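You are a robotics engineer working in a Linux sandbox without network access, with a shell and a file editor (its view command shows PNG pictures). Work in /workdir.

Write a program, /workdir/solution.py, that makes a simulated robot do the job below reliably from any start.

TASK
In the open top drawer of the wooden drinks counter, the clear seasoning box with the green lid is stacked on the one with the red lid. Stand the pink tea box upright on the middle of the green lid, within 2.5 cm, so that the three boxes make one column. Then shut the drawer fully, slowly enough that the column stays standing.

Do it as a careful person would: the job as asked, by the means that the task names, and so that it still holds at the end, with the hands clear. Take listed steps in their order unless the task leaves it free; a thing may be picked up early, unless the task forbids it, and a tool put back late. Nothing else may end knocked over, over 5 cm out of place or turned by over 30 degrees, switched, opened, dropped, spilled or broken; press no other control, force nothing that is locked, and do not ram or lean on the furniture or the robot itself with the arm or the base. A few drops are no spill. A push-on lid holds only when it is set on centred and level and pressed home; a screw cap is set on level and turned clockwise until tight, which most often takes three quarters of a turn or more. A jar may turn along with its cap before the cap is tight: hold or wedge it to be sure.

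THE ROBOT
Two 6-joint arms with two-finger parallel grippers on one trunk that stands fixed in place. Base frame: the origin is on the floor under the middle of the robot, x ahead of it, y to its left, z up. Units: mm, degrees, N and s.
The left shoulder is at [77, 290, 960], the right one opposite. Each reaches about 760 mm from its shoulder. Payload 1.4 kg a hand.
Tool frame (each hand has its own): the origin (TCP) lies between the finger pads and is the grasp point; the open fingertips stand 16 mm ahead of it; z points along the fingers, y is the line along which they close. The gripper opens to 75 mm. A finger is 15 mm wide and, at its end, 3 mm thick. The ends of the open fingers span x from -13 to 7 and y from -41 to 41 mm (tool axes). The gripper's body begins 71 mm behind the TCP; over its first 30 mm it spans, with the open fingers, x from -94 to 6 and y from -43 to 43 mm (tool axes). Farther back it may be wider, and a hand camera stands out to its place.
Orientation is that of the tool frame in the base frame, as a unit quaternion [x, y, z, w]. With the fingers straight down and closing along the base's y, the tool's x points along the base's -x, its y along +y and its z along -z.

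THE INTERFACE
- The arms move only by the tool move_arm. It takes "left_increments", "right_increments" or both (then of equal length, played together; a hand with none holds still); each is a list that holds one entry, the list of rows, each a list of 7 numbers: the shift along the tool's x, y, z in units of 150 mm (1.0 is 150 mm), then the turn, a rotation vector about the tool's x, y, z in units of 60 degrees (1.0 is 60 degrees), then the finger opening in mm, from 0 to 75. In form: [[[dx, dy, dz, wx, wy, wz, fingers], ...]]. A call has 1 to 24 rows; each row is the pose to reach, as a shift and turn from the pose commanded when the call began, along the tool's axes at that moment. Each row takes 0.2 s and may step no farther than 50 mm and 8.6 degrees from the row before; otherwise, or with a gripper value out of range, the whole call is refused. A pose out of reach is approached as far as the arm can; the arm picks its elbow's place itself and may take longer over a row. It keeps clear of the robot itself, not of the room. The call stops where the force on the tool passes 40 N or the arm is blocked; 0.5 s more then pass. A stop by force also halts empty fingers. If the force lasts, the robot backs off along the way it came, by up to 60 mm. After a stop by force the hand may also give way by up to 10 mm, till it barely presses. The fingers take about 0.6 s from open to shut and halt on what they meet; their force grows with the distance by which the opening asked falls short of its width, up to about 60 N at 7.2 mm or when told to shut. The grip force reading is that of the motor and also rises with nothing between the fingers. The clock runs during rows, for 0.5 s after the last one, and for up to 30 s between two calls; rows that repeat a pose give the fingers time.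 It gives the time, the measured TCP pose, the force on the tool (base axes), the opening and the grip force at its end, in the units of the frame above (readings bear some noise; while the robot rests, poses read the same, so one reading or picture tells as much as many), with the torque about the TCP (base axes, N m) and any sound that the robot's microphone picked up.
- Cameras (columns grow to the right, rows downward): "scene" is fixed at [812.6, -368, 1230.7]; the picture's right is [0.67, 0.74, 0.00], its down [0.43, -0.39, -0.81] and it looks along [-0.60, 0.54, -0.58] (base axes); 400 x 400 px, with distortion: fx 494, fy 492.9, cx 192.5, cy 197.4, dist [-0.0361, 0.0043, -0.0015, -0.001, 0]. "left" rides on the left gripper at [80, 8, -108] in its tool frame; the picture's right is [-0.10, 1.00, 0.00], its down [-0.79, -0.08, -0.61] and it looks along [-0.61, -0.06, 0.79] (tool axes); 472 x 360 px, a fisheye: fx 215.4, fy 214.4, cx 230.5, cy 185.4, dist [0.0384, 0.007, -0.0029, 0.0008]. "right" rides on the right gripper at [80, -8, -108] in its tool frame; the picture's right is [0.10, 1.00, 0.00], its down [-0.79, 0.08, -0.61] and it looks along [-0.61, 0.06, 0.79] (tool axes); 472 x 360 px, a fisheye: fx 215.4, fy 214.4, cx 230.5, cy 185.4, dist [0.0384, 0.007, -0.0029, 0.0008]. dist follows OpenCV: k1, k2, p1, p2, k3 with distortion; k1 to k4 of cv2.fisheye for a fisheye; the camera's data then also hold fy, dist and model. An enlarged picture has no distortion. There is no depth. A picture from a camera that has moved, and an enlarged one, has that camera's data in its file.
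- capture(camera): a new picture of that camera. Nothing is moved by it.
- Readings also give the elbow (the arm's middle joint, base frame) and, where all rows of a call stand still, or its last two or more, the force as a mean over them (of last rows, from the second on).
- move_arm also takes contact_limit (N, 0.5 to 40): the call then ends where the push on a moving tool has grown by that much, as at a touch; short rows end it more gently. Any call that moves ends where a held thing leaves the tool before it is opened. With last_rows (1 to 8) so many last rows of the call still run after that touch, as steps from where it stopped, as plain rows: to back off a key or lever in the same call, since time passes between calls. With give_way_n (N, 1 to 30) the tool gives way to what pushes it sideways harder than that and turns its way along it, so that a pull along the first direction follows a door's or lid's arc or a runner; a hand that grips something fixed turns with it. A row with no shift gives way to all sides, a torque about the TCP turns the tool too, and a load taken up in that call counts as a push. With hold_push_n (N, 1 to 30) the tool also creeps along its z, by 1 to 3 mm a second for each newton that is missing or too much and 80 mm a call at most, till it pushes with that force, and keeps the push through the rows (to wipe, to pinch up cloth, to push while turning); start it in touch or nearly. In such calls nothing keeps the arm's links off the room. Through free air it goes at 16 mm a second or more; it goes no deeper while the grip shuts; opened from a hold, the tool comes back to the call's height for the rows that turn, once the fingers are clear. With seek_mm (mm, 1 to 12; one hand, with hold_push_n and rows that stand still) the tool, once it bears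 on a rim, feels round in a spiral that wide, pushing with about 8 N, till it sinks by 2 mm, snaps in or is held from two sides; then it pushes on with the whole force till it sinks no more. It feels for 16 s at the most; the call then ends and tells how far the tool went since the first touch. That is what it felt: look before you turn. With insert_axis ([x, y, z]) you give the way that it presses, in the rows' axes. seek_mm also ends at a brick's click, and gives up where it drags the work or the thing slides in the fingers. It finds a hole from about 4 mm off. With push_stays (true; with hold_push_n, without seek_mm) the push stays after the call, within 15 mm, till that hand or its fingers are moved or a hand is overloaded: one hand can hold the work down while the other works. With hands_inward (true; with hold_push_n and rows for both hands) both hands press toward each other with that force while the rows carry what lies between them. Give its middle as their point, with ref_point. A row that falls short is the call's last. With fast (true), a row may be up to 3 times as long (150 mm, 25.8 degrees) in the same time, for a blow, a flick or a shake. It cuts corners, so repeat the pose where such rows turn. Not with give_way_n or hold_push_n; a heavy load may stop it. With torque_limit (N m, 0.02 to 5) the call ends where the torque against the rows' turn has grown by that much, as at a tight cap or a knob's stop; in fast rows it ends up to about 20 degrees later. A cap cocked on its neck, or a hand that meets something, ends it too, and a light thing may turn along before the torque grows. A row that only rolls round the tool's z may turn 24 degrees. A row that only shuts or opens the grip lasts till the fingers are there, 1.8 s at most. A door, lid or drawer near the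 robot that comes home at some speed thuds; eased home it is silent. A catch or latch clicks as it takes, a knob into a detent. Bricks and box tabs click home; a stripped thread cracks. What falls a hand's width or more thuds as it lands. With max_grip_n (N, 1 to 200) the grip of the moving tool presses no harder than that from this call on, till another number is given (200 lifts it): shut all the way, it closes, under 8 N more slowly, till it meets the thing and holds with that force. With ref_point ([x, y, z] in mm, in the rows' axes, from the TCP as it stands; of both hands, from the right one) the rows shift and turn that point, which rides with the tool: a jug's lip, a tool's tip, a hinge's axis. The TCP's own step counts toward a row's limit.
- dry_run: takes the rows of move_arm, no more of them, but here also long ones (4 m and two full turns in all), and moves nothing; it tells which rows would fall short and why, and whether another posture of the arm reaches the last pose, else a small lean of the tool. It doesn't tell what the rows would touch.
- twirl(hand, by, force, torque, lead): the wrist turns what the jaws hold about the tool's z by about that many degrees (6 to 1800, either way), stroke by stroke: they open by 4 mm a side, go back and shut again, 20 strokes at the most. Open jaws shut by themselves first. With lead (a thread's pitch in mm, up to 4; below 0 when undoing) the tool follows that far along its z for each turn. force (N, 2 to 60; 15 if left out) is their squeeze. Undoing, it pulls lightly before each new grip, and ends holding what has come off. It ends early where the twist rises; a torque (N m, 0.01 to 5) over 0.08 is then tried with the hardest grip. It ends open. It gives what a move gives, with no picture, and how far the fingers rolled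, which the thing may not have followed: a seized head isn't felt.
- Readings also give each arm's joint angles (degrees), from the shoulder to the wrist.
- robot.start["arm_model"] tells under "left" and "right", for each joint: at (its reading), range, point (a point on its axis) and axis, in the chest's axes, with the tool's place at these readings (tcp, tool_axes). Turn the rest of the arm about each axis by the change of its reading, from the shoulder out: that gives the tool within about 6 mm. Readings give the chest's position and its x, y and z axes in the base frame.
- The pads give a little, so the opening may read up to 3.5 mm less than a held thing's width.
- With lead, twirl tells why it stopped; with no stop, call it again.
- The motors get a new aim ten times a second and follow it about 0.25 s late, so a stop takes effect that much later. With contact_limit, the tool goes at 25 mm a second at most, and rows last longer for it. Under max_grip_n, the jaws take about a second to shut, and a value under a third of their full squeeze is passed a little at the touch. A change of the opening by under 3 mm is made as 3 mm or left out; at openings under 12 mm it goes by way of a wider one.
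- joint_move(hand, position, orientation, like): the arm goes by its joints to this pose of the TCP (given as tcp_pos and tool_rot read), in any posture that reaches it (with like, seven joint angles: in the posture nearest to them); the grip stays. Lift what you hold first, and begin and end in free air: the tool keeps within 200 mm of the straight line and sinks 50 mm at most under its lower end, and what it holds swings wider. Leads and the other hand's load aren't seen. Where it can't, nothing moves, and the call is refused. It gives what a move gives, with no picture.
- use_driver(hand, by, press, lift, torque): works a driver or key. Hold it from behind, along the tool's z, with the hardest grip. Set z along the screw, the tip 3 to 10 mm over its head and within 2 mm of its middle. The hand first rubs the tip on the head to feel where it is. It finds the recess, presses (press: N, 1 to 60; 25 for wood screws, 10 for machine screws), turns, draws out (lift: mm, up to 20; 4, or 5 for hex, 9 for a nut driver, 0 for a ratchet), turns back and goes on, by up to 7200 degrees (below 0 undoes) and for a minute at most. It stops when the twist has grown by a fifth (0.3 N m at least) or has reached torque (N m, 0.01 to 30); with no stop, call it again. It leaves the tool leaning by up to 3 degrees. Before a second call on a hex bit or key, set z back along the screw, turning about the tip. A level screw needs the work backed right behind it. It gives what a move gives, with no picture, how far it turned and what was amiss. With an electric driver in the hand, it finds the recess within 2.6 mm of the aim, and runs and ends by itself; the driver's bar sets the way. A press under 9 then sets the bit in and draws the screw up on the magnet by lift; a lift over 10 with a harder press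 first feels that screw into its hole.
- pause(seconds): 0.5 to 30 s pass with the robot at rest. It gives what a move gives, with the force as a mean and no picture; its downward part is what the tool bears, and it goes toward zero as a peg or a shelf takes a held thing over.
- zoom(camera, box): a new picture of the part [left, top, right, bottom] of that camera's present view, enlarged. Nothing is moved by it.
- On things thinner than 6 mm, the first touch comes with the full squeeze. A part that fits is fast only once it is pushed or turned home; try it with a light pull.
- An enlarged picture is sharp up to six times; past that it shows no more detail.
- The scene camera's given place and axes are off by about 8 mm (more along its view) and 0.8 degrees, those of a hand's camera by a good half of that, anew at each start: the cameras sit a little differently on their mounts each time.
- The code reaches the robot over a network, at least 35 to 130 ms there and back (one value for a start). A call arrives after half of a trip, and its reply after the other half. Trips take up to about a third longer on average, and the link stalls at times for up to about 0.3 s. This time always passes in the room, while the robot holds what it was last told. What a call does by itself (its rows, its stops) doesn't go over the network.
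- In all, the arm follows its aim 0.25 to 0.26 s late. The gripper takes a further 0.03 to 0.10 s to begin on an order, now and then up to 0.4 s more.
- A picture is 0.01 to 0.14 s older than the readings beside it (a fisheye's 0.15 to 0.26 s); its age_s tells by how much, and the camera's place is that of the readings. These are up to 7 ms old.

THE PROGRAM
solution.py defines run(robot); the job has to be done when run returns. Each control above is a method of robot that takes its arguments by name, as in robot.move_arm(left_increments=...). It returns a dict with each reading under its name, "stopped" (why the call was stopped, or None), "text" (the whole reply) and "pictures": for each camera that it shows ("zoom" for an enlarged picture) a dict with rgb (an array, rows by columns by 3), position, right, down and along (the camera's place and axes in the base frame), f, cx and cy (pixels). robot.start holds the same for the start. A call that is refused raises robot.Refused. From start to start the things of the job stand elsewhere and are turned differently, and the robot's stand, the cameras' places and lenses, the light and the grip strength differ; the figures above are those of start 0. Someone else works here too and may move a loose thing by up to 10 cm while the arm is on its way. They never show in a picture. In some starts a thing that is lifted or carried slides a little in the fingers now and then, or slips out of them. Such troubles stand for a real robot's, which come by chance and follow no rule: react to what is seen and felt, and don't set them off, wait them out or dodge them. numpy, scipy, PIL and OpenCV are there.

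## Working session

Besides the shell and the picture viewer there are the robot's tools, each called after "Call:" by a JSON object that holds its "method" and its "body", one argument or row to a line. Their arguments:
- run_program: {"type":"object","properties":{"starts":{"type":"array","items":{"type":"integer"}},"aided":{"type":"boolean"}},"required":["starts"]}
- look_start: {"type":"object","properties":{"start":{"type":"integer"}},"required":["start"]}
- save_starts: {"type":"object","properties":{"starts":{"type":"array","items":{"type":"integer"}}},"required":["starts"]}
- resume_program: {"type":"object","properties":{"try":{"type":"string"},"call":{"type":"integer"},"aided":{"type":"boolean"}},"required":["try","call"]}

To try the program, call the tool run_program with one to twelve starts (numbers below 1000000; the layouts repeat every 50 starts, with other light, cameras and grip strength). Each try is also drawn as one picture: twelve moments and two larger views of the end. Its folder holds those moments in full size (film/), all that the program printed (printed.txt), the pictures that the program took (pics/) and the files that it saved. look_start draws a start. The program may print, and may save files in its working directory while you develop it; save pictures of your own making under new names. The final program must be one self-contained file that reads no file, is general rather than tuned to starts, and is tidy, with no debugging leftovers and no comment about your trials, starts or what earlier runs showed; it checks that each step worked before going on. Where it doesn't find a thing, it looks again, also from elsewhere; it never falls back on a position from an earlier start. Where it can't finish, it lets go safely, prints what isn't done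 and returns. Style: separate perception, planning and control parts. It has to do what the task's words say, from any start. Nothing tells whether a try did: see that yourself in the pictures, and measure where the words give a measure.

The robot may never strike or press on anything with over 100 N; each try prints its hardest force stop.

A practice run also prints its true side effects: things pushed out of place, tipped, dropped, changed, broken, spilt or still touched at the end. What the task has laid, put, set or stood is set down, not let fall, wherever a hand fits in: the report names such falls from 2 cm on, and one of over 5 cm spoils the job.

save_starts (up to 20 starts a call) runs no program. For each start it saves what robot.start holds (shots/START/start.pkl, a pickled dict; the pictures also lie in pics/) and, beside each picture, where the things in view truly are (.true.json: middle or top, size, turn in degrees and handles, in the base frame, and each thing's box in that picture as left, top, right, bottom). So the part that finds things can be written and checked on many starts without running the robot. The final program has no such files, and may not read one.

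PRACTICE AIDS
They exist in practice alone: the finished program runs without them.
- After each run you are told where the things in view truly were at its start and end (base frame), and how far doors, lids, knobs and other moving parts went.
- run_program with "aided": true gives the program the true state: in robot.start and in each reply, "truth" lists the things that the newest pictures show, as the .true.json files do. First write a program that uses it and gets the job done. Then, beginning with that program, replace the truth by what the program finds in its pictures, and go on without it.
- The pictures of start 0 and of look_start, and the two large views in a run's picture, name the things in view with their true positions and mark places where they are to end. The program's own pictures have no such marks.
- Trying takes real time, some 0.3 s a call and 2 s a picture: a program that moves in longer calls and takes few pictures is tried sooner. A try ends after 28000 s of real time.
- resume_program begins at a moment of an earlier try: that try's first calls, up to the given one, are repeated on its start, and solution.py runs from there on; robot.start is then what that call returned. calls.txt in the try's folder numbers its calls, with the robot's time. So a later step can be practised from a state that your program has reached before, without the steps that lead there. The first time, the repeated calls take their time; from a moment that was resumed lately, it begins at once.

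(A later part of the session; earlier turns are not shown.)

```bash
cd /workdir && cat mk.sh && wc -l src/* && cat src/a_model.py src/a2_arm.py
```

```text
cat src/a_model.py src/a2_arm.py src/b_perception.py src/c_find.py $(ls src/[d-z]_*.py 2>/dev/null) > sol.py
   70 src/a2_arm.py
  148 src/a_model.py
  258 src/b_perception.py
  145 src/c_find.py
  249 src/d_plan.py
   58 src/e_control.py
  928 total
"""Stand the pink tea box on the green-lidded seasoning box, then ease the drawer shut.

Parts: models (sizes of the things and of the hand), perception (edge fits of those
models to pictures), planning (reach and clearance), control (moves) and the job.

Lengths are in mm, angles in degrees, poses are 4 x 4 matrices. The drawer frame has its
origin on the floor under the middle of the open drawer's front face, u (x) the way that
the drawer shuts, v (y) to its left and z up.
"""
import itertools
from dataclasses import dataclass, field, replace

import cv2
import numpy as np
from scipy.spatial.transform import Rotation


class Trouble(Exception):
    """A step of the job could not be done."""


# ======================================================================================
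# Models
# ======================================================================================

TEA_SIZE = (130.0, 65.0, 75.0)
LID_SIZE = (93.0, 70.5, 3.0)
LID_TOP = 714.5
FLOOR = 574.0                     # of the drawer
PANEL_THICK, PANEL_HALF, PANEL_FOOT, PANEL_TOP = 13.5, 181.0, 563.0, 791.0
INNER_HALF, WALL_THICK, WALL_TOP, DRAWER_DEPTH = 169.3, 5.7, 773.5, 440.0
INNER_FRONT = PANEL_THICK + WALL_THICK
WORKTOP_UNDER, WORKTOP_TOP, OVERHANG = 808.0, 840.0, 20.5

OPEN = 75.0
TIP = 16.0                        # fingertips ahead of the TCP
# Outline of the open finger on the tool's +y side, as the hand's camera sees it.
FINGER_OUTER = ((6, 41.3, 12), (6, 43.4, 0), (6, 45.9, -12), (6, 53.5, -30), (6, 60.6, -47), (6, 62.5, -58))
FINGER_INNER = ((4, 37.8, 15), (-6.5, 37.5, 12), (-23.4, 38, -7), (-50, 40.7, -30))


def pose(position=(0, 0, 0), axes=None):
    matrix = np.eye(4)
    matrix[:3, 3] = position
    if axes is not None:
        matrix[:3, :3] = axes
    return matrix


def turn(*vector):
    """Rotation matrix of a rotation vector."""
    return cv2.Rodrigues(np.radians(np.array(vector, float)))[0]


def turn_vector(axes):
    return Rotation.from_matrix(axes).as_rotvec(degrees=True)


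def level_pose(x, y, yaw, z=0.0):
    return pose((x, y, z), turn(0, 0, yaw))


def inverse(matrix):
    return pose(-matrix[:3, 3] @ matrix[:3, :3], matrix[:3, :3].T)


def transform(matrix, points):
    return np.asarray(points, float) @ matrix[:3, :3].T + matrix[:3, 3]


def nudged(poses, change):
    """The poses shifted by change[:3] and turned about their own origins by change[3:]."""
    result = poses.copy()
    result[..., :3, 3] += change[:3]
    result[..., :3, :3] = turn(*change[3:]) @ poses[..., :3, :3]
    return result


def wrap(angle, period=360.0):
    return (angle + period / 2) % period - period / 2


@dataclass
class Block:
    """A cuboid: the pose of its middle and its half sizes."""
    pose: np.ndarray
    half: np.ndarray

    @staticmethod
    def spanning(xs, ys, zs):
        ends = np.array([xs, ys, zs], float)
        return Block(pose(ends.mean(1)), np.abs(ends[:, 1] - ends[:, 0]) / 2)

    def moved(self, matrix):
        return Block(matrix @ self.pose, self.half)

    def corners(self):
        return transform(self.pose, np.array(list(itertools.product((-1, 1), repeat=3))) * self.half)

    def distance(self, points):
        """Signed distance of points from the surface."""
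        beyond = np.abs((points - self.pose[:3, 3]) @ self.pose[:3, :3]) - self.half
        return np.linalg.norm(np.maximum(beyond, 0), axis=-1) + np.minimum(beyond.max(-1), 0)

    def entry(self, rays):
        """Multiple of each ray from the origin at which it enters the block, or inf."""
        eye = -self.pose[:3, 3] @ self.pose[:3, :3]
        slope = 1 / (rays @ self.pose[:3, :3] + 1e-12)
        low, high = (-self.half - eye) * slope, (self.half - eye) * slope
        enter, leave = np.minimum(low, high).max(-1), np.maximum(low, high).min(-1)
        return np.where((enter < leave) & (enter > 0), enter, np.inf)


@dataclass
class Layout:
    """What is known of the drawer and of the things in it."""
    drawer: np.ndarray                # x, y, yaw of the drawer frame in the base frame
    opening: float                    # how far the drawer stands out
    lid: np.ndarray = None            # u, v, yaw of the green lid
    tea: np.ndarray = None            # u, v, yaw of the tea box, if it rests somewhere
    tea_size: tuple = TEA_SIZE        # its length, width and height as it lies
    tea_foot: float = FLOOR

    @property
    def frame(self):
        return level_pose(*self.drawer)

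    def blocks(self):
        """All known bodies by name, in the drawer frame."""
        outer, edge = INNER_HALF + WALL_THICK, self.opening - OVERHANG
        sides, heights = (PANEL_THICK, DRAWER_DEPTH), (PANEL_FOOT, WALL_TOP)
        blocks = {
            "panel": Block.spanning((0, PANEL_THICK), (-PANEL_HALF, PANEL_HALF), (PANEL_FOOT, PANEL_TOP)),
            "front": Block.spanning((PANEL_THICK, INNER_FRONT), (-outer, outer), heights),
            "left wall": Block.spanning(sides, (INNER_HALF, outer), heights),
            "right wall": Block.spanning(sides, (-outer, -INNER_HALF), heights),
            "floor": Block.spanning(sides, (-outer, outer), (PANEL_FOOT, FLOOR)),
            "worktop": Block.spanning((edge, edge + 500), (-450, 450), (WORKTOP_UNDER, WORKTOP_TOP)),
        }
        if self.lid is not None:
            half, under = np.array(LID_SIZE) / 2, LID_TOP - LID_SIZE[2]
            blocks["lid"] = Block(level_pose(*self.lid, under + half[2]), half)
            blocks["stack"] = Block(level_pose(*self.lid, (under + FLOOR) / 2),
                                    np.array([half[0], half[1], (under - FLOOR) / 2]))
        if self.tea is not None:
            half = np.array(self.tea_size) / 2
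            blocks["tea"] = Block(level_pose(*self.tea, self.tea_foot + half[2]), half)
        return blocks


SHOULDERS = {"left": (60.0, 300.0, 960.0), "right": (60.0, -300.0, 960.0)}
JOINT_RANGES = np.array([(-148, 173), (-88, 118), (2, 175), (-88, 88), (2, 178), (-118, 118)], float)
SHOULDER_LINK, UPPER_ARM, FOREARM, FOREARM_BEND, WRIST_LINK = 20.0, 264.0, 252.2, 13.76, 74.0
STIFFNESS = np.array((80, 80, 80, 10, 10, 10)) * 1000 * np.radians(1) ** 2     # of the joints, N mm per degree squared
FRICTION_LAG = np.array((0.25, 0.7, 0.5, 0.25, 0.25, 0.2))      # by which the moving joints trail their command
WRIST = np.array((-44.0, 0.0, -166.2))        # in the tool frame
# Sections (z, least x, outer y) through the open finger; x ends at 7 and y begins at OPEN / 2.
FINGER_SECTIONS = ((16, -8, 41), (8, -13, 42), (0, -18, 43.5), (-12, -30, 46), (-22, -42, 50), (-32, -56, 54.5),
                   (-45, -96, 61), (-58, -96, 62.5), (-72, -96, 62.5), (-86, -96, 62.5))


def solve_arm(hand, tools):
    """For tool poses in the base frame: joint angles, their margin, and balls (middles, radii) along the arm."""
    side, shoulder = (1 if hand == "left" else -1), np.array(SHOULDERS[hand])
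    x, y, z, tcp = (tools[..., :3, column] for column in range(4))
    wrist = tcp + tools[..., :3, :3] @ WRIST
    swing = np.arctan2((wrist - shoulder)[..., 1], (wrist - shoulder)[..., 0])
    out = np.stack([np.cos(swing), np.sin(swing), 0 * swing], -1)
    up = np.array((0.0, 0.0, 1.0))

    def dot(a, b):
        return (a * b).sum(-1)

    def slanted(angle):
        return np.sin(angle)[..., None] * out + np.cos(angle)[..., None] * up

    pitch = np.arctan2(-dot(z, out), -z[..., 2])
    motor = slanted(pitch + np.pi / 2)
    knuckle, root = wrist + WRIST_LINK * slanted(pitch), shoulder + SHOULDER_LINK * out
    span = np.linalg.norm(knuckle - root, axis=-1)
    lift = np.arctan2(dot(knuckle - root, out), (knuckle - root)[..., 2]) - np.arccos(
        np.clip((UPPER_ARM ** 2 + span ** 2 - FOREARM ** 2) / (2 * UPPER_ARM * span), -1, 1))
    bend = np.radians(180 + FOREARM_BEND) - np.arccos(
        np.clip((UPPER_ARM ** 2 + FOREARM ** 2 - span ** 2) / (2 * UPPER_ARM * FOREARM), -1, 1))
    joints = np.degrees(np.stack([
        -side * swing, lift, bend, pitch + np.pi - lift - bend,
        np.pi / 2 + side * np.arcsin(np.clip(dot(z, np.cross(up, out)), -1, 1)),
        side * np.arctan2(-dot(y, motor), -dot(x, motor))], -1))
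    margin = np.minimum(joints - JOINT_RANGES[:, 0], JOINT_RANGES[:, 1] - joints).min(-1)
    margin = np.minimum(margin, (UPPER_ARM + FOREARM - span) / 2)
    elbow = root + UPPER_ARM * slanted(lift)
    balls = [(wrist + reach * motor, 38.0) for reach in (0, 35, 66)]
    balls += [(knuckle - 35 * slanted(pitch) + 50 * motor, 30.0)]
    balls += [(knuckle + part * (elbow - knuckle), 42.0) for part in np.linspace(0, 1, 7)]
    return joints, margin, np.stack([middle for middle, _ in balls], -2), np.array([radius for _, radius in balls])


def overshoot(hand, tool, tip, force, way):
    """Shift and turn by which the command has to pass the tool's pose for its tip to push so while it moves."""
    joints = solve_arm(hand, np.array([tool] + [nudged(tool, 0.01 * unit) for unit in np.eye(6)]))[0]
    per_move = (joints[1:] - joints[0]).T / 0.01
    per_joint = np.linalg.inv(per_move)
    effort = np.r_[force, np.radians(np.cross(tool[:3, :3] @ tip, force))] @ per_joint
    return per_joint @ (effort / STIFFNESS + FRICTION_LAG * np.tanh(30 * per_move[:, :3] @ way))


def hand_balls(hand, gap):
    """Middles and radii of balls that cover a hand, in its tool frame."""
    points = []
    for z, back, outer in FINGER_SECTIONS:
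        for x in np.linspace(back, 7, 2 + int((7 - back) / 18)):
            points += [(x, side * (y + (gap - OPEN) / 2), z, 0) for y in (OPEN / 2, outer) for side in (-1, 1)]
    points += itertools.product(np.linspace(-94, 6, 6), (-43, 0, 43), (-71, -101), (0,))
    points += [(WRIST[0], 0, z, 34) for z in (-110, -140, -175)]
    aside = 8 if hand == "left" else -8
    points += [(84, aside, -113, 20)] + [(x, aside, -125, 9) for x in (0, 20, 40, 60)]
    points = np.array(points, float)
    return points[:, :3], points[:, 3]
```

```bash
cd /workdir && cat src/b_perception.py src/c_find.py
```

```text
# ======================================================================================
# Perception
# ======================================================================================

COLOUR_OF = {"panel": "wood", "lid": "green", "tea": "pink", "left wall": "light",
             "right wall": "light", "worktop": "not wood", "fingers": "dark"}
LEAST_STEP = {"wood": 0.07, "not wood": 0.07, "green": 0.06, "pink": 0.018, "light": 0.05, "dark": 0.07}


class View:
    """A picture with its lens, its colour maps and the part that the hand leaves free."""

    def __init__(self, picture):
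        left, _, right = np.linalg.svd(np.array([picture["right"], picture["down"], picture["along"]]).T)
        self.pose = pose(picture["position"], left @ right)
        self.focal = np.array([picture["f"], picture.get("fy", picture["f"])])
        self.middle = np.array([picture["cx"], picture["cy"]])
        self.fisheye = picture.get("model") == "fisheye"
        self.dist = np.array(picture.get("dist", np.zeros(5)), float)
        self.rgb = picture["rgb"]
        red, green, blue = cv2.GaussianBlur(self.rgb.astype(np.float32), (0, 0), 0.8).transpose(2, 0, 1)
        bright = (red + green + blue) / 3 + 12
        self.free = np.zeros(bright.shape, np.uint8)
        self.free[2:-2, 2:-2] = 1
        if self.fisheye:
            rows, columns = np.indices(bright.shape)
            self.free[np.hypot(columns - self.middle[0], rows - self.middle[1]) > 1.05 * self.focal[0]] = 0
        magenta, warm = ((red + blue) / 2 - green) / bright, (red - blue) / bright
        magenta -= np.median(magenta[self.free > 0])
        warm -= np.percentile(warm[self.free > 0], 35)
        self.magenta, self.warm = magenta, warm
        wood = np.clip(warm, 0, 0.9) * np.clip((0.2 - np.abs(magenta + 0.03)) / 0.08, 0, 1)
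        self.maps = {"pink": np.clip(magenta, -0.02, 0.22), "green": np.clip(-magenta, 0.03, 0.8),
                     "wood": wood, "not wood": -wood, "light": np.log(bright), "dark": -np.log(bright)}

    def pixels(self, points):
        """Pixels of points given in the camera's frame."""
        k = self.dist
        if self.fisheye:
            radius = np.hypot(points[..., 0], points[..., 1]) + 1e-9
            angle = np.arctan2(radius, points[..., 2])
            square = angle * angle
            bent = angle * (1 + square * (k[0] + square * (k[1] + square * (k[2] + square * k[3]))))
            flat = points[..., :2] * (bent / radius)[..., None]
        else:
            flat = points[..., :2] / np.maximum(points[..., 2:], 1e-3)
            square = np.minimum((flat * flat).sum(-1, keepdims=True), 2.0)
            flat = flat * (1 + square * (k[0] + square * k[1]) + 2 * (flat @ k[[3, 2]])[..., None]) + square * k[[3, 2]]
        return flat * self.focal + self.middle

    def rays(self, pixels):
        """Directions in the camera's frame of these pixels."""
        flat = (np.asarray(pixels, float) - self.middle) / self.focal
        guess = flat.copy()
        for _ in range(5):
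            radius = np.linalg.norm(guess, axis=-1, keepdims=True) + 1e-9
            rays = np.concatenate([guess, radius / np.tan(radius) if self.fisheye else radius ** 0], -1)
            guess += flat - (self.pixels(rays) - self.middle) / self.focal
        return rays

    @staticmethod
    def sample(image, pixels):
        grid = np.clip(pixels, -9, 2000).astype(np.float32).reshape(pixels.shape[0], -1, 2)
        return cv2.remap(image, grid, None, cv2.INTER_LINEAR,
                         borderMode=cv2.BORDER_REPLICATE).reshape(pixels.shape[:-1])

    def shows(self, pixels):
        return self.sample(self.free, pixels) > 0

    def share(self, colour):
        """How surely each pixel has the colour of the lid, the tea box or the wood (0 to 1)."""
        if colour == "green":
            return np.clip((-self.magenta - 0.22) / 0.1, 0, 1)
        if colour == "pink":
            return np.clip((self.magenta - 0.055) / 0.04, 0, 1) * (self.magenta < 0.4)
        return np.clip((self.maps["wood"] - 0.22) / 0.2, 0, 1)

    def mask_hand(self, mount, gap):
        """Mark the fingers and the hand, given the camera's pose in the tool frame."""
        shift = (0, (gap - OPEN) / 2, 0)
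        finger = np.vstack([FINGER_INNER[::-1], [(2, 39, TIP + 1)], FINGER_OUTER, [(6, 62, -75), (-60, 30, -75)]])
        finger = finger + shift
        body = [(6, -60, -60), (6, 60, -60), (6, 60, -72), (6, 35, -140), (6, -35, -140), (6, -60, -72)]
        covered = np.zeros_like(self.free)
        for polygon in (finger, finger * (1, -1, 1), np.array(body, float)):
            dense = np.linspace(polygon, np.roll(polygon, -1, 0), 6, axis=1).reshape(-1, 3)
            cv2.fillPoly(covered, [self.pixels(transform(inverse(mount), dense)).round().astype(np.int32)], 1)
        reach = 2 * int(self.focal[0] / 50) + 1
        self.free[cv2.dilate(covered, np.ones((reach, reach), np.uint8)) > 0] = 0


def block_edges(name, block):
    """Edges of a block to look for: (start, end, a point on their inner side), in its own frame."""
    eye, half = inverse(block.pose)[:3, 3], block.half
    if name.endswith("wall"):
        if eye[2] < half[2] + 25:
            return []
        return [(half * (-1, side, 1), half * (0.3, side, 1), half * (0, 0, 1)) for side in (-1, 1)]
    if name == "worktop":
        return [(half * (-1, -1, -1), half * (-1, 1, -1), half * (-1, 0, 1))]
    edges = []
    for along in range(3):
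        first, second = (along + 1) % 3, (along + 2) % 3
        for a, b in itertools.product((-1, 1), repeat=2):
            if (a * eye[first] > half[first]) != (b * eye[second] > half[second]):
                ends = np.zeros((2, 3))
                ends[:, first], ends[:, second], ends[:, along] = a, b, (-1, 1)
                edges.append((*(ends * half), np.zeros(3)))
    return edges


def finger_edges():
    edges = []
    for side in ((1, 1, 1), (1, -1, 1)):
        for line, inward in ((FINGER_OUTER, (0, -5, 0)), (FINGER_INNER, (0, 5, 0))):
            line = np.array(line, float)
            edges += [(a * side, b * side, (a + inward) * side) for a, b in zip(line, line[1:])]
        edges.append((np.array((6, 38.3, TIP)) * side, np.array((6, 40.3, TIP)) * side, np.array((6, 39, 0)) * side))
    return edges


class Outline:
    """Points along the visible edges of blocks that are given in the camera's frame."""

    def __init__(self, view, blocks):
        self.view = view
        self.points, pixels, normals, weights, names = {}, [], [], [], []
        for name, block in blocks.items():
            if name not in COLOUR_OF:
                continue
            edges = finger_edges() if name == "fingers" else block_edges(name, block)
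            if not edges:
                continue
            local, step, inner = self._along(edges, 2.0 if name == "fingers" else 4.0)
            points = transform(block.pose, local)
            at = view.pixels(points)
            tangent = view.pixels(transform(block.pose, local + step)) - at
            spacing = np.linalg.norm(tangent, axis=1) + 1e-9
            normal = tangent[:, ::-1] * (1, -1) / spacing[:, None]
            inward = view.pixels(transform(block.pose, local + 0.02 * inner)) - at
            normal *= -np.sign((inward * normal).sum(1))[:, None]
            seen = (points[:, 2] > 5) & view.shows(at) & (spacing > 0.5)
            for other, obstacle in blocks.items():
                if other not in (name, "fingers"):
                    seen &= obstacle.entry(points) > 1 - 4 / np.linalg.norm(points, axis=1)
            if seen.any():
                self.points[name] = local[seen]
                pixels.append(at[seen])
                normals.append(normal[seen])
                weights.append(np.minimum(spacing[seen] / 8, 1))
                names += [name] * seen.sum()
        self.names = np.array(names)
        if names:
            self.pixels, self.normals, self.weights = np.vstack(pixels), np.vstack(normals), np.hstack(weights)

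    @staticmethod
    def _along(edges, spacing):
        points, steps, inner = [], [], []
        for start, end, inside in edges:
            count = max(1, int(np.linalg.norm(end - start) / spacing))
            step = (end - start) / count
            points.append(start + step * (np.arange(count) + 0.5)[:, None])
            steps.append(np.tile(step, (count, 1)))
            inner.append(inside - points[-1])
        return np.vstack(points), np.vstack(steps), np.vstack(inner)

    def placed(self, blocks):
        return np.vstack([transform(blocks[name].pose, local) for name, local in self.points.items()])

    def contrast(self, inner, outer):
        """Fall of each point's colour from inner to outer pixels, in its least steps."""
        fall = np.zeros(inner.shape[:-1])
        for name in self.points:
            own, colour = self.names == name, COLOUR_OF[name]
            image = self.view.maps[colour]
            fall[own] = (View.sample(image, inner[own]) - View.sample(image, outer[own])) / LEAST_STEP[colour]
        return fall * (self.view.shows(inner) & self.view.shows(outer))

    def search(self, radius):
        """Offset along its normal of the picture's edge at each point; nan where there is none."""
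        offsets = np.arange(-radius - 0.5, radius + 0.6, 0.5)
        normal = self.normals[:, None]
        line = self.pixels[:, None] + offsets[:, None] * normal
        aside = normal[..., ::-1] * (1.5, -1.5)
        fall = sum(self.contrast(line + k * aside - normal, line + k * aside + normal) for k in (-1, 0, 1)) / 3
        before, peak, after = fall[:, :-2], fall[:, 1:-1], fall[:, 2:]
        merit = np.where((peak >= before) & (peak > after) & (peak > 1), peak, 0)
        best = np.argmax(merit * np.exp(-(offsets[1:-1] / radius) ** 2), axis=1)
        rows = np.arange(len(best))
        before, peak, after = before[rows, best], peak[rows, best], after[rows, best]
        fine = 0.25 * (before - after) / np.minimum(before - 2 * peak + after, -1e-9)
        return np.where(merit[rows, best] > 0, offsets[1:-1][best] + fine, np.nan)


@dataclass
class Fit:
    """Fitted values, and for each body the edge length (px) due to be seen and the part that was."""
    values: np.ndarray
    due: dict = field(default_factory=dict)
    found: dict = field(default_factory=dict)

    def support(self, name):
        return self.found.get(name, 0.0) / max(self.due.get(name, 0.0), 1.0)

    def confirms(self, name, least=0.6):
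        return self.found.get(name, 0.0) > 50 and self.support(name) > least

    def denies(self, name):
        return self.due.get(name, 0.0) > 80 and self.support(name) < 0.6


def fit_edges(view, scene, spread, radii, start=None):
    """Values near zero (by spread) for which the blocks of scene(values) lie on the picture's edges."""
    spread = np.array(spread, float)
    values = np.zeros(len(spread)) if start is None else np.array(start, float)
    loose = np.flatnonzero(spread)
    for radius in radii:
        blocks = scene(values)
        outline = Outline(view, blocks)
        if not outline.points:
            return Fit(values)
        offsets = outline.search(radius)
        hit = np.isfinite(offsets)
        slopes = np.zeros((len(offsets), len(loose)))
        for column, index in enumerate(loose):
            changed = values + 0.01 * (np.arange(len(values)) == index)
            moved = view.pixels(outline.placed(scene(changed))) - outline.pixels
            slopes[:, column] = (moved * outline.normals).sum(1) / 0.01
        slopes, prior, step = slopes[hit], spread[loose] ** -2, np.zeros(len(loose))
        for scale in np.geomspace(radius, max(0.7, radius / 4), 5):
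            weights = outline.weights[hit] / (1 + ((offsets[hit] - slopes @ step) / scale) ** 2) ** 2
            step = np.linalg.solve(slopes.T @ (slopes * weights[:, None]) + np.diag(prior),
                                   slopes.T @ (weights * offsets[hit]) - prior * values[loose])
        values[loose] += step
    fit, outline = Fit(values), Outline(view, scene(values))
    if outline.points:
        close = np.abs(outline.search(3)) < 2.0
        for name in outline.points:
            lengths = 8 * outline.weights * (outline.names == name)
            fit.due[name], fit.found[name] = lengths.sum(), lengths[close].sum()
    return fit


def find_mount(picture, tool):
    """Pose of a hand's camera in its tool frame, from the outline of the open fingers."""
    view = View(picture)
    given = inverse(tool) @ view.pose

    def scene(values):
        return {"fingers": Block(inverse(nudged(given, values)), np.zeros(3))}

    spread = (3, 3, 3, 0.4, 0.4, 0.4)
    fits = [fit_edges(view, scene, spread, (8, 6, 4, 3, 2), (0, y, z, 0, 0, 0))
            for y, z in ((0, 0), (-4, -3), (4, -3), (-4, 3), (4, 3))]
    best = max(fits, key=lambda fit: fit.support("fingers"))
    return nudged(given, best.values) if best.confirms("fingers") else None


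def seen_from(camera, layout):
    """The layout's blocks in the frame of a camera that stands at this pose in the base frame."""
    into = inverse(camera) @ layout.frame
    return {name: block.moved(into) for name, block in layout.blocks().items()}


def drawer_candidates(view, camera, count=6):
    """Likely drawer poses: a wooden strip at the panel's height, with the green lid behind it."""
    cell, reach = 4.0, 100
    xs, ys = np.meshgrid(np.arange(-100, 1100, cell), np.arange(-800, 800, cell))

    def plan(colour, height):
        points = transform(inverse(camera), np.stack([xs, ys, np.full(xs.shape, height)], -1))
        pixels = view.pixels(points)
        seen = view.shows(pixels) & (points[..., 2] > 0)
        return (View.sample(view.share(colour), pixels) * seen).astype(np.float32), seen.astype(np.float32)

    wood, seen = plan("wood", PANEL_TOP)
    wood -= 0.5 * seen
    green = cv2.blur(plan("green", LID_TOP)[0], (13, 13))
    green = np.minimum(2 * cv2.dilate(green, np.ones((45, 45), np.uint8)), 1)
    dx, dy = np.meshgrid(*[np.arange(-reach, reach + 1) * cell] * 2)
    found = []
    for yaw in range(-110, 111, 3):
        cos, sin = np.cos(np.radians(yaw)), np.sin(np.radians(yaw))
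        u, v = cos * dx + sin * dy, np.abs(cos * dy - sin * dx)
        strip = (u >= 0) & (u <= PANEL_THICK)
        regions = ((1.0, strip & (v < PANEL_HALF)), (-0.3, strip & (v > PANEL_HALF + 8) & (v < PANEL_HALF + 40)),
                   (-0.6, (u > 28) & (u < 50) & (v < INNER_HALF)), (-0.4, (u > 50) & (u < 230) & (v < 130)))
        kernel = sum(weight * region / region.sum() for weight, region in regions).astype(np.float32)
        score = cv2.filter2D(wood, -1, kernel, borderType=cv2.BORDER_CONSTANT)
        score += 0.5 * np.roll(green, (-round(140 * sin / cell), -round(140 * cos / cell)), (0, 1))
        score[(np.hypot(xs, ys) > 750) | (xs * cos + ys * sin < 50)] = -9
        best = np.unravel_index(score.argmax(), score.shape)
        found.append((score[best], np.array([xs[best], ys[best], yaw], float)))
    chosen = []
    for _, drawer in sorted(found, key=lambda item: -item[0]):
        if all(np.hypot(*(drawer - other)[:2]) > 25 or abs(drawer[2] - other[2]) > 5 for other in chosen):
            chosen.append(drawer)
    return chosen[:count]


def search_block(view, camera, layout, name, rests):
    """Best (score, place, size, foot) for the lid or the tea box, of the rests (size, foot) it may have."""
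    into = inverse(camera) @ layout.frame
    eye = inverse(into)
    share = view.share(COLOUR_OF[name]) * view.free
    pixels = np.argwhere(view.free[::2, ::2])[:, ::-1] * 2
    rays, shares = view.rays(pixels), share[pixels[:, 1], pixels[:, 0]]
    others = [block for other, block in seen_from(camera, layout).items()
              if other not in (name, "floor") and not (name == "lid" and other == "stack")]
    hidden_from = np.min([block.entry(rays) for block in others], axis=0)
    downward = rays @ eye[:3, :3].T
    labels = cv2.connectedComponents((share > 0.5).astype(np.uint8))[1][pixels[:, 1], pixels[:, 0]]
    best = None
    for size, foot in rests:
        half = np.array(size) / 2
        depth = (foot + 1.5 * half[2] - eye[2, 3]) / np.minimum(downward[:, 2], -1e-3)
        spots = eye[:2, 3] + downward[:, :2] * depth[:, None]
        inside = (np.abs(spots[:, 1]) < INNER_HALF + 25) & (np.abs(spots[:, 0] - 200) < 210) & (depth > 0)
        areas = np.bincount(labels[inside & (labels > 0)], minlength=1)
        for label in np.argsort(-areas)[:2]:
            if areas[label] < 25:
                continue
            middle = spots[inside & (labels == label)].mean(0)
            near = np.flatnonzero(np.linalg.norm(spots - middle, axis=1) < 170)
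            stride = 1 + len(near) // 1200
            near = near[::stride]

            def score(place):
                block = Block(level_pose(*place, foot + half[2]), half)
                corners = block.corners()
                if np.abs(corners[:, 1]).max() > INNER_HALF + 14 or corners[:, 0].min() < INNER_FRONT - 14:
                    return -np.inf
                hit = block.moved(into).entry(rays[near]) < hidden_from[near]
                return stride * (2 * shares[near][hit] - 1).sum()

            steps = (-36, -18, 0, 18, 36)
            places = [np.array([*(middle + (du, dv)), yaw])
                      for du in steps for dv in steps for yaw in range(-90, 90, 15)]
            place = max(places, key=score)
            for step in (8, 4, 4, 2):
                place = max((place + step * np.array(way) * (1, 1, 0.7)
                             for way in itertools.product((0, -1, 1), repeat=3)), key=score)
            if score(place) > max(15, best[0] * 1.03 if best else 0):
                best = (score(place), place, size, foot)
    return best


def aim_camera(view, camera, layout, span):
    """The camera's pose turned, by up to span, so that the drawer's outlines fit roughly."""
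    outline = Outline(view, seen_from(camera, layout))
    if not outline.points:
        return camera
    points = outline.placed(seen_from(camera, layout))
    steps = np.arange(-span, span + 0.1, 1.0)
    turns = np.array(list(itertools.product(steps, steps, steps[::2])))
    moved = view.pixels(np.einsum("kji,nj->nki", Rotation.from_rotvec(turns, degrees=True).as_matrix(), points))
    across = 0.015 * view.focal[0] * outline.normals[:, None]
    fall = np.clip(outline.contrast(moved - across, moved + across), -4, 4)
    weights = outline.weights * np.where(np.isin(outline.names, ("lid", "tea", "panel")), 1.0, 0.2)
    score = weights @ fall / weights.sum() - 0.002 * (turns ** 2).sum(1)
    return camera @ pose(axes=turn(*turns[score.argmax()]))


def refine(view, camera, layout, camera_spread, drawer_spread=(0, 0, 0), opening_spread=2.0, thing_spread=2.0,
           radii=(8, 6, 4, 3, 2.5)):
    """Camera pose and layout, adjusted within their spreads to the edges in the picture."""
    def changed(values):
        return nudged(camera, values[:6]), replace(
            layout, drawer=layout.drawer + values[6:9], opening=layout.opening + values[9],
            lid=None if layout.lid is None else layout.lid + values[10:13],
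            tea=None if layout.tea is None else layout.tea + values[13:16])

    spread = np.r_[np.repeat(camera_spread, 3), drawer_spread, opening_spread,
                   np.array([1, 1, 0.7]) * thing_spread, np.array([2, 2, 1.5]) * thing_spread]
    fit = fit_edges(view, lambda values: seen_from(*changed(values)), spread, radii)
    return (*changed(fit.values), fit)


def with_lid(view, camera, layout):
    found = search_block(view, camera, replace(layout, tea=None), "lid", [(LID_SIZE, LID_TOP - LID_SIZE[2])])
    return replace(layout, lid=found[1]) if found else layout


def with_tea(view, camera, layout, rests=((TEA_SIZE, FLOOR),)):
    found = search_block(view, camera, layout, "tea", rests)
    return replace(layout, tea=found[1], tea_size=found[2], tea_foot=found[3]) if found else layout


def find_drawer(view, camera, spread):
    """The layout and the camera's pose from one picture and nothing else, or None."""
    best = None
    for drawer in drawer_candidates(view, camera):
        layout = with_lid(view, camera, Layout(drawer, 300.0))
        if layout.lid is None:
            continue
        result = refine(view, camera, layout, spread, (20, 20, 4), 30, 10, (10, 8, 6, 4, 3, 2.5))
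        fit = result[2]
        merit = sum(fit.found.values()) - 0.3 * sum(fit.due.values())
        if fit.confirms("panel", 0.4) and fit.confirms("lid") and (best is None or merit > best[0]):
            best = (merit, result)
```

```bash
cd /workdir && cat src/d_plan.py src/e_control.py
```

```text
# ======================================================================================
# Planning (all poses in the drawer frame)
# ======================================================================================

LEAST_ROOM, LEAST_MARGIN = 7.0, 4.0     # from obstacles (mm) and from the joints' ends (degrees)
GRASP_DEPTH = 26.0                      # of the TCP under the top of the tea box
HOVER = GRASP_DEPTH + TIP + 14.0        # of the TCP over its place in the grasp
CARRY = 22.0                            # of the carried box over the lid
DRAG_INSET = 11.0                       # of the dragging fingertip from the edge of the box's top
VIEW_HEIGHT = 885.0                     # of the TCP while its camera looks the drawer over
BEAM = Block.spanning((-130, 130), (-420, 420), (820, 890))       # of the robot, in the base frame
TRUNK = Block.spanning((-110, 110), (-110, 110), (0, 1500))


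def tool_pose(position, yaw=0.0, lean=0.0, roll=0.0):
    """Fingers down and the camera behind them; lean points them ahead and roll to the left."""
    return pose(position, turn(0, 0, yaw) @ turn(roll, 0, 0) @ turn(0, -lean, 0) @ np.diag([-1.0, 1.0, -1.0]))


def shifted(poses, *shift):
    return pose(shift) @ poses


def difference(goal, start):
    """Shift and rotation vector that lead from one pose to the other."""
    return np.r_[goal[:3, 3] - start[:3, 3], turn_vector(goal[:3, :3] @ start[:3, :3].T)]


def stride(change):
    return max(np.linalg.norm(change[:3]), 3 * np.linalg.norm(change[3:]))


def line(corners, step):
    """Poses along straight lines through the corners, from the first on."""
    poses = [corners[0]]
    for start, goal in zip(corners, corners[1:]):
        change = difference(goal, start)
        count = max(1, int(np.ceil(stride(change) / step)))
        poses += [nudged(start, change * index / count) for index in range(1, count + 1)]
    return np.array(poses)


class Space:
    """Reach and clearance of one arm in a layout; held is the tea box in the tool frame."""

    def __init__(self, layout, hand, error, gap=OPEN, held=None, ignore=()):
        self.frame, self.hand, self.error = layout.frame, hand, error
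        edge = layout.opening - OVERHANG
        blocks = layout.blocks()
        blocks["crockery"] = Block.spanning((edge + 15, edge + 500), (-700, 700), (WORKTOP_TOP, 970))
        blocks["counter"] = Block.spanning((layout.opening - 30, edge + 500), (-700, 700), (0, PANEL_FOOT))
        for side in (-1, 1):
            blocks[f"doors {side}"] = Block.spanning((layout.opening - 35, edge + 500), (side * 200, side * 700),
                                                     (0, WORKTOP_UNDER))
        blocks["handle"] = Block.spanning((-35, 0), (-90, 90), (690, 712))
        blocks["beam"], blocks["trunk"] = (part.moved(inverse(self.frame)) for part in (BEAM, TRUNK))
        self.blocks = [block for name, block in blocks.items() if name not in ignore]
        self.points, self.radii = hand_balls(hand, gap)
        if held is not None:
            grid = np.array(list(itertools.product(np.linspace(-1, 1, 7), (-1, 0, 1), (-1, 0, 1))))
            self.points = np.vstack([self.points, transform(held.pose, grid * held.half)])
            self.radii = np.r_[self.radii, np.zeros(len(grid))]

    def margin(self, tools):
        """Distance of the joints from their ends at each of these poses."""
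        return solve_arm(self.hand, nudged(self.frame @ tools, -self.error))[1]

    def room(self, tools):
        """Clearance of the arm at each of these poses."""
        middles, radii = solve_arm(self.hand, self.frame @ tools)[2:]
        points = np.concatenate([self.points @ np.swapaxes(tools[..., :3, :3], -1, -2) + tools[..., None, :3, 3],
                                 transform(inverse(self.frame), middles)], -2)
        radii = np.r_[self.radii, radii]
        return np.min([(block.distance(points) - radii).min(-1) for block in self.blocks], 0)

    def reach(self, tools):
        """How easily each row of poses is reached: under 0 it is not, and 1 is with room to spare."""
        return np.minimum((self.margin(tools).min(-1) - LEAST_MARGIN) / 5, 1)

    def ease(self, tools):
        """The same, with clearance taken into account."""
        ease = self.reach(tools)
        for column in range(tools.shape[1]):
            able = ease >= 0
            if able.any():
                ease[able] = np.minimum(ease[able], (self.room(tools[able, column]) - LEAST_ROOM) / 8)
        return ease

    def route(self, start, goal):
        """Corners of a short way between two poses that keeps clear, or None."""
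        ends = np.array([start, goal])
        rooms, least_margin = np.minimum(self.room(ends), 25), min(2.0, self.margin(ends).min())

        def ways():
            yield [start, goal]
            shifts = itertools.product((0, -25, -60, -110, -180, 30), (0, -40, 40), (0, 30, 70, 120, 180, 250))
            vias = np.array([shifted(nudged(start, part * difference(goal, start)), *shift)
                             for shift in shifts for part in (0, 0.5, 1)])
            yield from sorted(([start, via, goal] for via in vias[self.ease(vias[:, None]) > 0]),
                              key=lambda way: stride(difference(way[1], start)) + stride(difference(goal, way[1])))

        best = (-5.0, None)
        for way in ways():
            poses = line(way, 12.0)
            spare = 4 * (self.margin(poses).min() - least_margin + 0.1)
            if spare > best[0]:
                from_ends = np.linalg.norm(poses[:, None, :3, 3] - ends[:, :3, 3], axis=-1)
                wanted = np.minimum((rooms + 0.06 * from_ends).min(1), 25) - 2
                spare = min(spare, (self.room(poses) - wanted).min())
            if spare >= 0:
                return way
            if spare > best[0]:
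                best = (spare, way)
        return best[1]


@dataclass
class Plan:
    """A hand and its pose in the tea box's frame: for a grasp, or for a fingertip on the top."""
    hand: str
    tool: np.ndarray
    merit: float
    yaw_on_lid: float = None          # if the box is grasped
    shift: np.ndarray = None          # if it is dragged


def on_lid(layout, yaw):
    """Pose of the tea box as it is to stand on the lid."""
    return level_pose(*layout.lid[:2], layout.lid[2] + yaw, LID_TOP + TEA_SIZE[2] / 2)


def drawn_back(tools):
    return tools @ pose((0, 0, -HOVER - 10))


def plan_pick(layout, errors):
    """The best grasp of the tea box, where it stands, with which a hand also reaches the lid; or None."""
    ways = np.array(list(itertools.product((0, 180), range(-30, 46, 3), range(-40, 41, 8))), float)
    grasps = np.array([tool_pose((offset, 0, TEA_SIZE[2] / 2 - GRASP_DEPTH), flip, lean) for flip, lean, offset in ways])
    costs = (ways[:, 2] / 36) ** 2 + np.abs(ways[:, 1]) / 150
    taking = layout.blocks()["tea"].pose @ grasps
    taking = np.stack([taking, shifted(taking, 0, 0, HOVER)], 1)
    best = None
    for yaw, hand in itertools.product((0, 180, -15, 15, 165, 195), SHOULDERS):
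        space = Space(layout, hand, errors[hand], ignore=("tea",))
        placing = on_lid(layout, yaw) @ grasps
        tools = np.concatenate([taking, np.stack([placing, shifted(placing, 0, 0, CARRY), drawn_back(placing)], 1)], 1)
        reach, cost = space.reach(tools), costs + abs(wrap(yaw, 180)) / 25
        hopeful = np.flatnonzero((reach >= 0) & (reach - cost > (best.merit if best else -np.inf)))
        if len(hopeful):
            ease = space.ease(tools[hopeful])
            merits = np.where(ease >= 0, ease - cost[hopeful], -np.inf)
            if merits.max() > (best.merit if best else -np.inf):
                best = Plan(hand, grasps[hopeful[merits.argmax()]], merits.max(), yaw_on_lid=yaw)
    return best


def good_spots(layout, errors):
    """Rows of u, v and merit for the places on the drawer's floor from which the tea box could be picked."""
    us, spots = np.arange(135, 241, 15), []
    for v in (48, 65, 84):
        picks = [plan_pick(replace(layout, tea=np.array([u, v, layout.tea[2]])), errors) for u in us]
        merits = np.convolve([pick.merit if pick else -2.5 for pick in picks], (0.25, 0.5, 0.25), "valid")
        spots += [(u, v, merit) for u, merit, pick in zip(us[1:], merits, picks[1:]) if pick]
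    return np.array(spots)


def drag_goals(layout, spots):
    """(worth, shift) of the straight slides that leave the tea box in a better place, best first."""
    def worth(place):
        return np.max(spots[:, 2] - np.linalg.norm(spots[:, :2] - place, axis=1) / 30)

    blocks, here = layout.blocks(), layout.tea[:2]
    rim = transform(blocks["tea"].pose, np.array(list(itertools.product(np.linspace(-1, 1, 9), (-1, 0, 1), (0,))))
                    * blocks["tea"].half)

    def room(shift):
        return min(blocks[name].distance(rim + shift).min() for name in ("front", "left wall", "right wall", "stack"))

    angles = np.radians(np.arange(0, 360, 15))
    shifts = [np.r_[spot[:2] - here, 0] for spot in spots]
    shifts += [length * np.array([np.cos(angle), np.sin(angle), 0]) for angle in angles for length in (25, 40, 60)]
    goals = [(worth(here + shift[:2]) - np.linalg.norm(shift) / 250, shift) for shift in shifts
             if np.linalg.norm(shift) > 12 and all(room(part * shift) > min(room(0), 8) - 1 for part in (0.3, 0.6, 1))]
    return sorted((goal for goal in goals if goal[0] > min(worth(here) + 0.3, spots[:, 2].max() - 0.6)),
                  key=lambda goal: -goal[0])


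def fingertip(tool):
    """The corner of a fingertip, in the tool frame, that touches a box's top when the open hand leans this way."""
    return np.array([-7 * np.sign(tool[2, 0]), OPEN / 2 * np.sign(tool[2, 1]), TIP])


def plan_drag(layout, errors, spots):
    """The best way to slide the tea box toward the spots by a fingertip on its top, or None."""
    box = layout.blocks()["tea"]
    ways = np.array(list(itertools.product((-1, 1), range(-45, 46, 15), range(-32, 41, 8), (20, 27), (-14, 0, 14))))
    points = np.c_[ways[:, 1], ways[:, 0] * (box.half[1] - DRAG_INSET), np.full(len(ways), box.half[2])]
    touches = [tool_pose(point, yaw, lean, side * roll) for point, (side, _, lean, roll, yaw) in zip(points, ways)]
    touches = np.array([touch @ pose(-fingertip(touch)) for touch in touches])
    costs = (ways[:, 1] / 70) ** 2 + (ways[:, 2] / 70) ** 2 + np.abs(ways[:, 4]) / 100
    starts, goals, best = box.pose @ touches, drag_goals(layout, spots), None
    for hand in SHOULDERS:
        space = Space(layout, hand, errors[hand], ignore=("tea",))
        ease = space.ease(np.stack([starts, shifted(starts, 0, 0, 30)], 1))
        for worth, shift in goals:
            way = shift[:2] @ box.pose[:2, :2] / np.linalg.norm(shift) + 1e-9
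            ahead = ((np.sign(way) * box.half[:2] - points[:, :2]) / way).min(1)
            gain = worth - costs + np.minimum(ahead - 60, 0) / 40
            hopeful = np.flatnonzero((ease >= 0) & (ahead > 48) & (ease + gain > (best.merit if best else -np.inf)))
            if len(hopeful):
                ends = shifted(starts[hopeful], *shift)
                both = np.minimum(ease[hopeful], space.ease(np.stack([ends, shifted(ends, 0, 0, 30)], 1)))
                merits = np.where(both >= 0, both + gain[hopeful], -np.inf)
                if merits.max() > (best.merit if best else -np.inf):
                    best = Plan(hand, touches[hopeful[merits.argmax()]], merits.max(), shift=shift)
    return best


def plan_view(layout, hand, error, near=(125, 20)):
    """A pose over the drawer from which this hand's camera sees into it."""
    ways = np.array(list(itertools.product(range(35, 176, 15), range(-70, 111, 15), (-30, -15, 0), (0, 8, 16, 24))))
    tools = np.array([tool_pose((u, v, VIEW_HEIGHT), yaw, lean) for u, v, yaw, lean in ways])
    costs = (((ways - (*near, 0, 0)) / (60, 60, 40, 25)) ** 2).sum(1)
    return tools[np.argmax(4 * Space(layout, hand, error).ease(tools[:, None]) - costs)]


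def plan_push(layout, errors):
    """The hand, and its pose with the shut fingers on the open drawer's front, that best pushes the drawer home."""
    ways = np.array(list(itertools.product(range(-140, 141, 35), (690, 735), (-20, 0, 20), range(45, 86, 10),
                                           range(-90, 91, 45))), float)
    tools = np.array([tool_pose((0, v, z), yaw, lean) @ pose((0, 0, -TIP), turn(0, 0, spin))
                      for v, z, yaw, lean, spin in ways])
    drawer, best = ("panel", "handle", "front", "left wall", "right wall", "floor", "lid", "stack", "tea"), None
    for hand in SHOULDERS:
        along = np.stack([shifted(tools, part * layout.opening, 0, 0) for part in (1.08, 1, 0.66, 0.33, 0)], 1)
        space = Space(layout, hand, errors[hand], gap=0, ignore=drawer)
        ease = np.minimum(space.reach(along), Space(layout, hand, errors[hand], gap=0).ease(
            np.stack([shifted(tools, -back, 0, 0) for back in (18, 50)], 1)))
        for index in np.flatnonzero(ease >= 0):
            room = space.room(along[index, 1:]).min()
            give = max(np.linalg.norm(overshoot(hand, layout.frame @ tool, (0, 0, TIP), layout.frame[:3, 0],
                                                np.zeros(3))[3:]) for tool in along[index, (1, 4)])
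            merit = ease[index] + min(room, 35) / 20 - give - abs(ways[index, 2]) / 100 - abs(ways[index, 0]) / 700
            if room > 15 and (best is None or merit > best.merit):
                best = Plan(hand, tools[index], merit)
    return best


# ======================================================================================
# Control
# ======================================================================================

ROW_TIME, MOST_ROWS = 0.2, 24
PARKED = {"left": tool_pose((235, 310, 1000)), "right": tool_pose((235, -310, 1000))}


class Arm:
    """One arm, moved by its true poses in the base frame; error leads from its readings to those."""

    def __init__(self, robot, hand):
        self.robot, self.hand = robot, hand
        self.take(robot.start)
        self.command, self.opening = self.read, OPEN
        self.error, self.doubt = np.zeros(6), 30.0
        picture = robot.start["pictures"][hand]
        self.given_mount = inverse(self.read) @ View(picture).pose
        self.mount = find_mount(picture, self.read)

    def take(self, reply):
        self.read = pose(reply[self.hand + "_tcp_pos"], Rotation.from_quat(reply[self.hand + "_tool_rot"]).as_matrix())
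        self.gap, self.force = reply[self.hand + "_finger_gap"], np.array(reply[self.hand + "_wrist_force"])

    @property
    def pose(self):
        return nudged(self.read, self.error)

    @property
    def lag(self):
        return difference(self.read, self.command)

    def play(self, aims, **options):
        """Command these poses, one a row; the reason if the arm stopped early."""
        for first in range(0, len(aims), MOST_ROWS):
            part = aims[first:first + MOST_ROWS]
            steps = inverse(self.command) @ part
            rows = [[*(step[:3, 3] / 150).tolist(), *(turn_vector(step[:3, :3]) / 60).tolist(), float(self.opening)]
                    for step in steps]
            reply = self.robot.move_arm(**{self.hand + "_increments": [rows]}, **options)
            self.take(reply)
            self.command = part[-1]
            if reply["stopped"] or "out of reach" in reply["text"]:
                self.command = self.read
                return reply["stopped"] or "out of reach"
        return None

    def follow(self, corners, speed, keep_lag=False, **options):
        """Go through these true poses; with keep_lag the command stays as far ahead as it is now."""
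        offset = self.error + keep_lag * self.lag
        aims = line([self.command] + [nudged(corner, -offset) for corner in corners], speed * ROW_TIME)
        return self.play(np.concatenate([aims[1:], aims[-1:]]), **options)

    def grip(self, opening, **options):
        self.opening = opening
        return self.play(np.array([self.command] * 3), **options)
```

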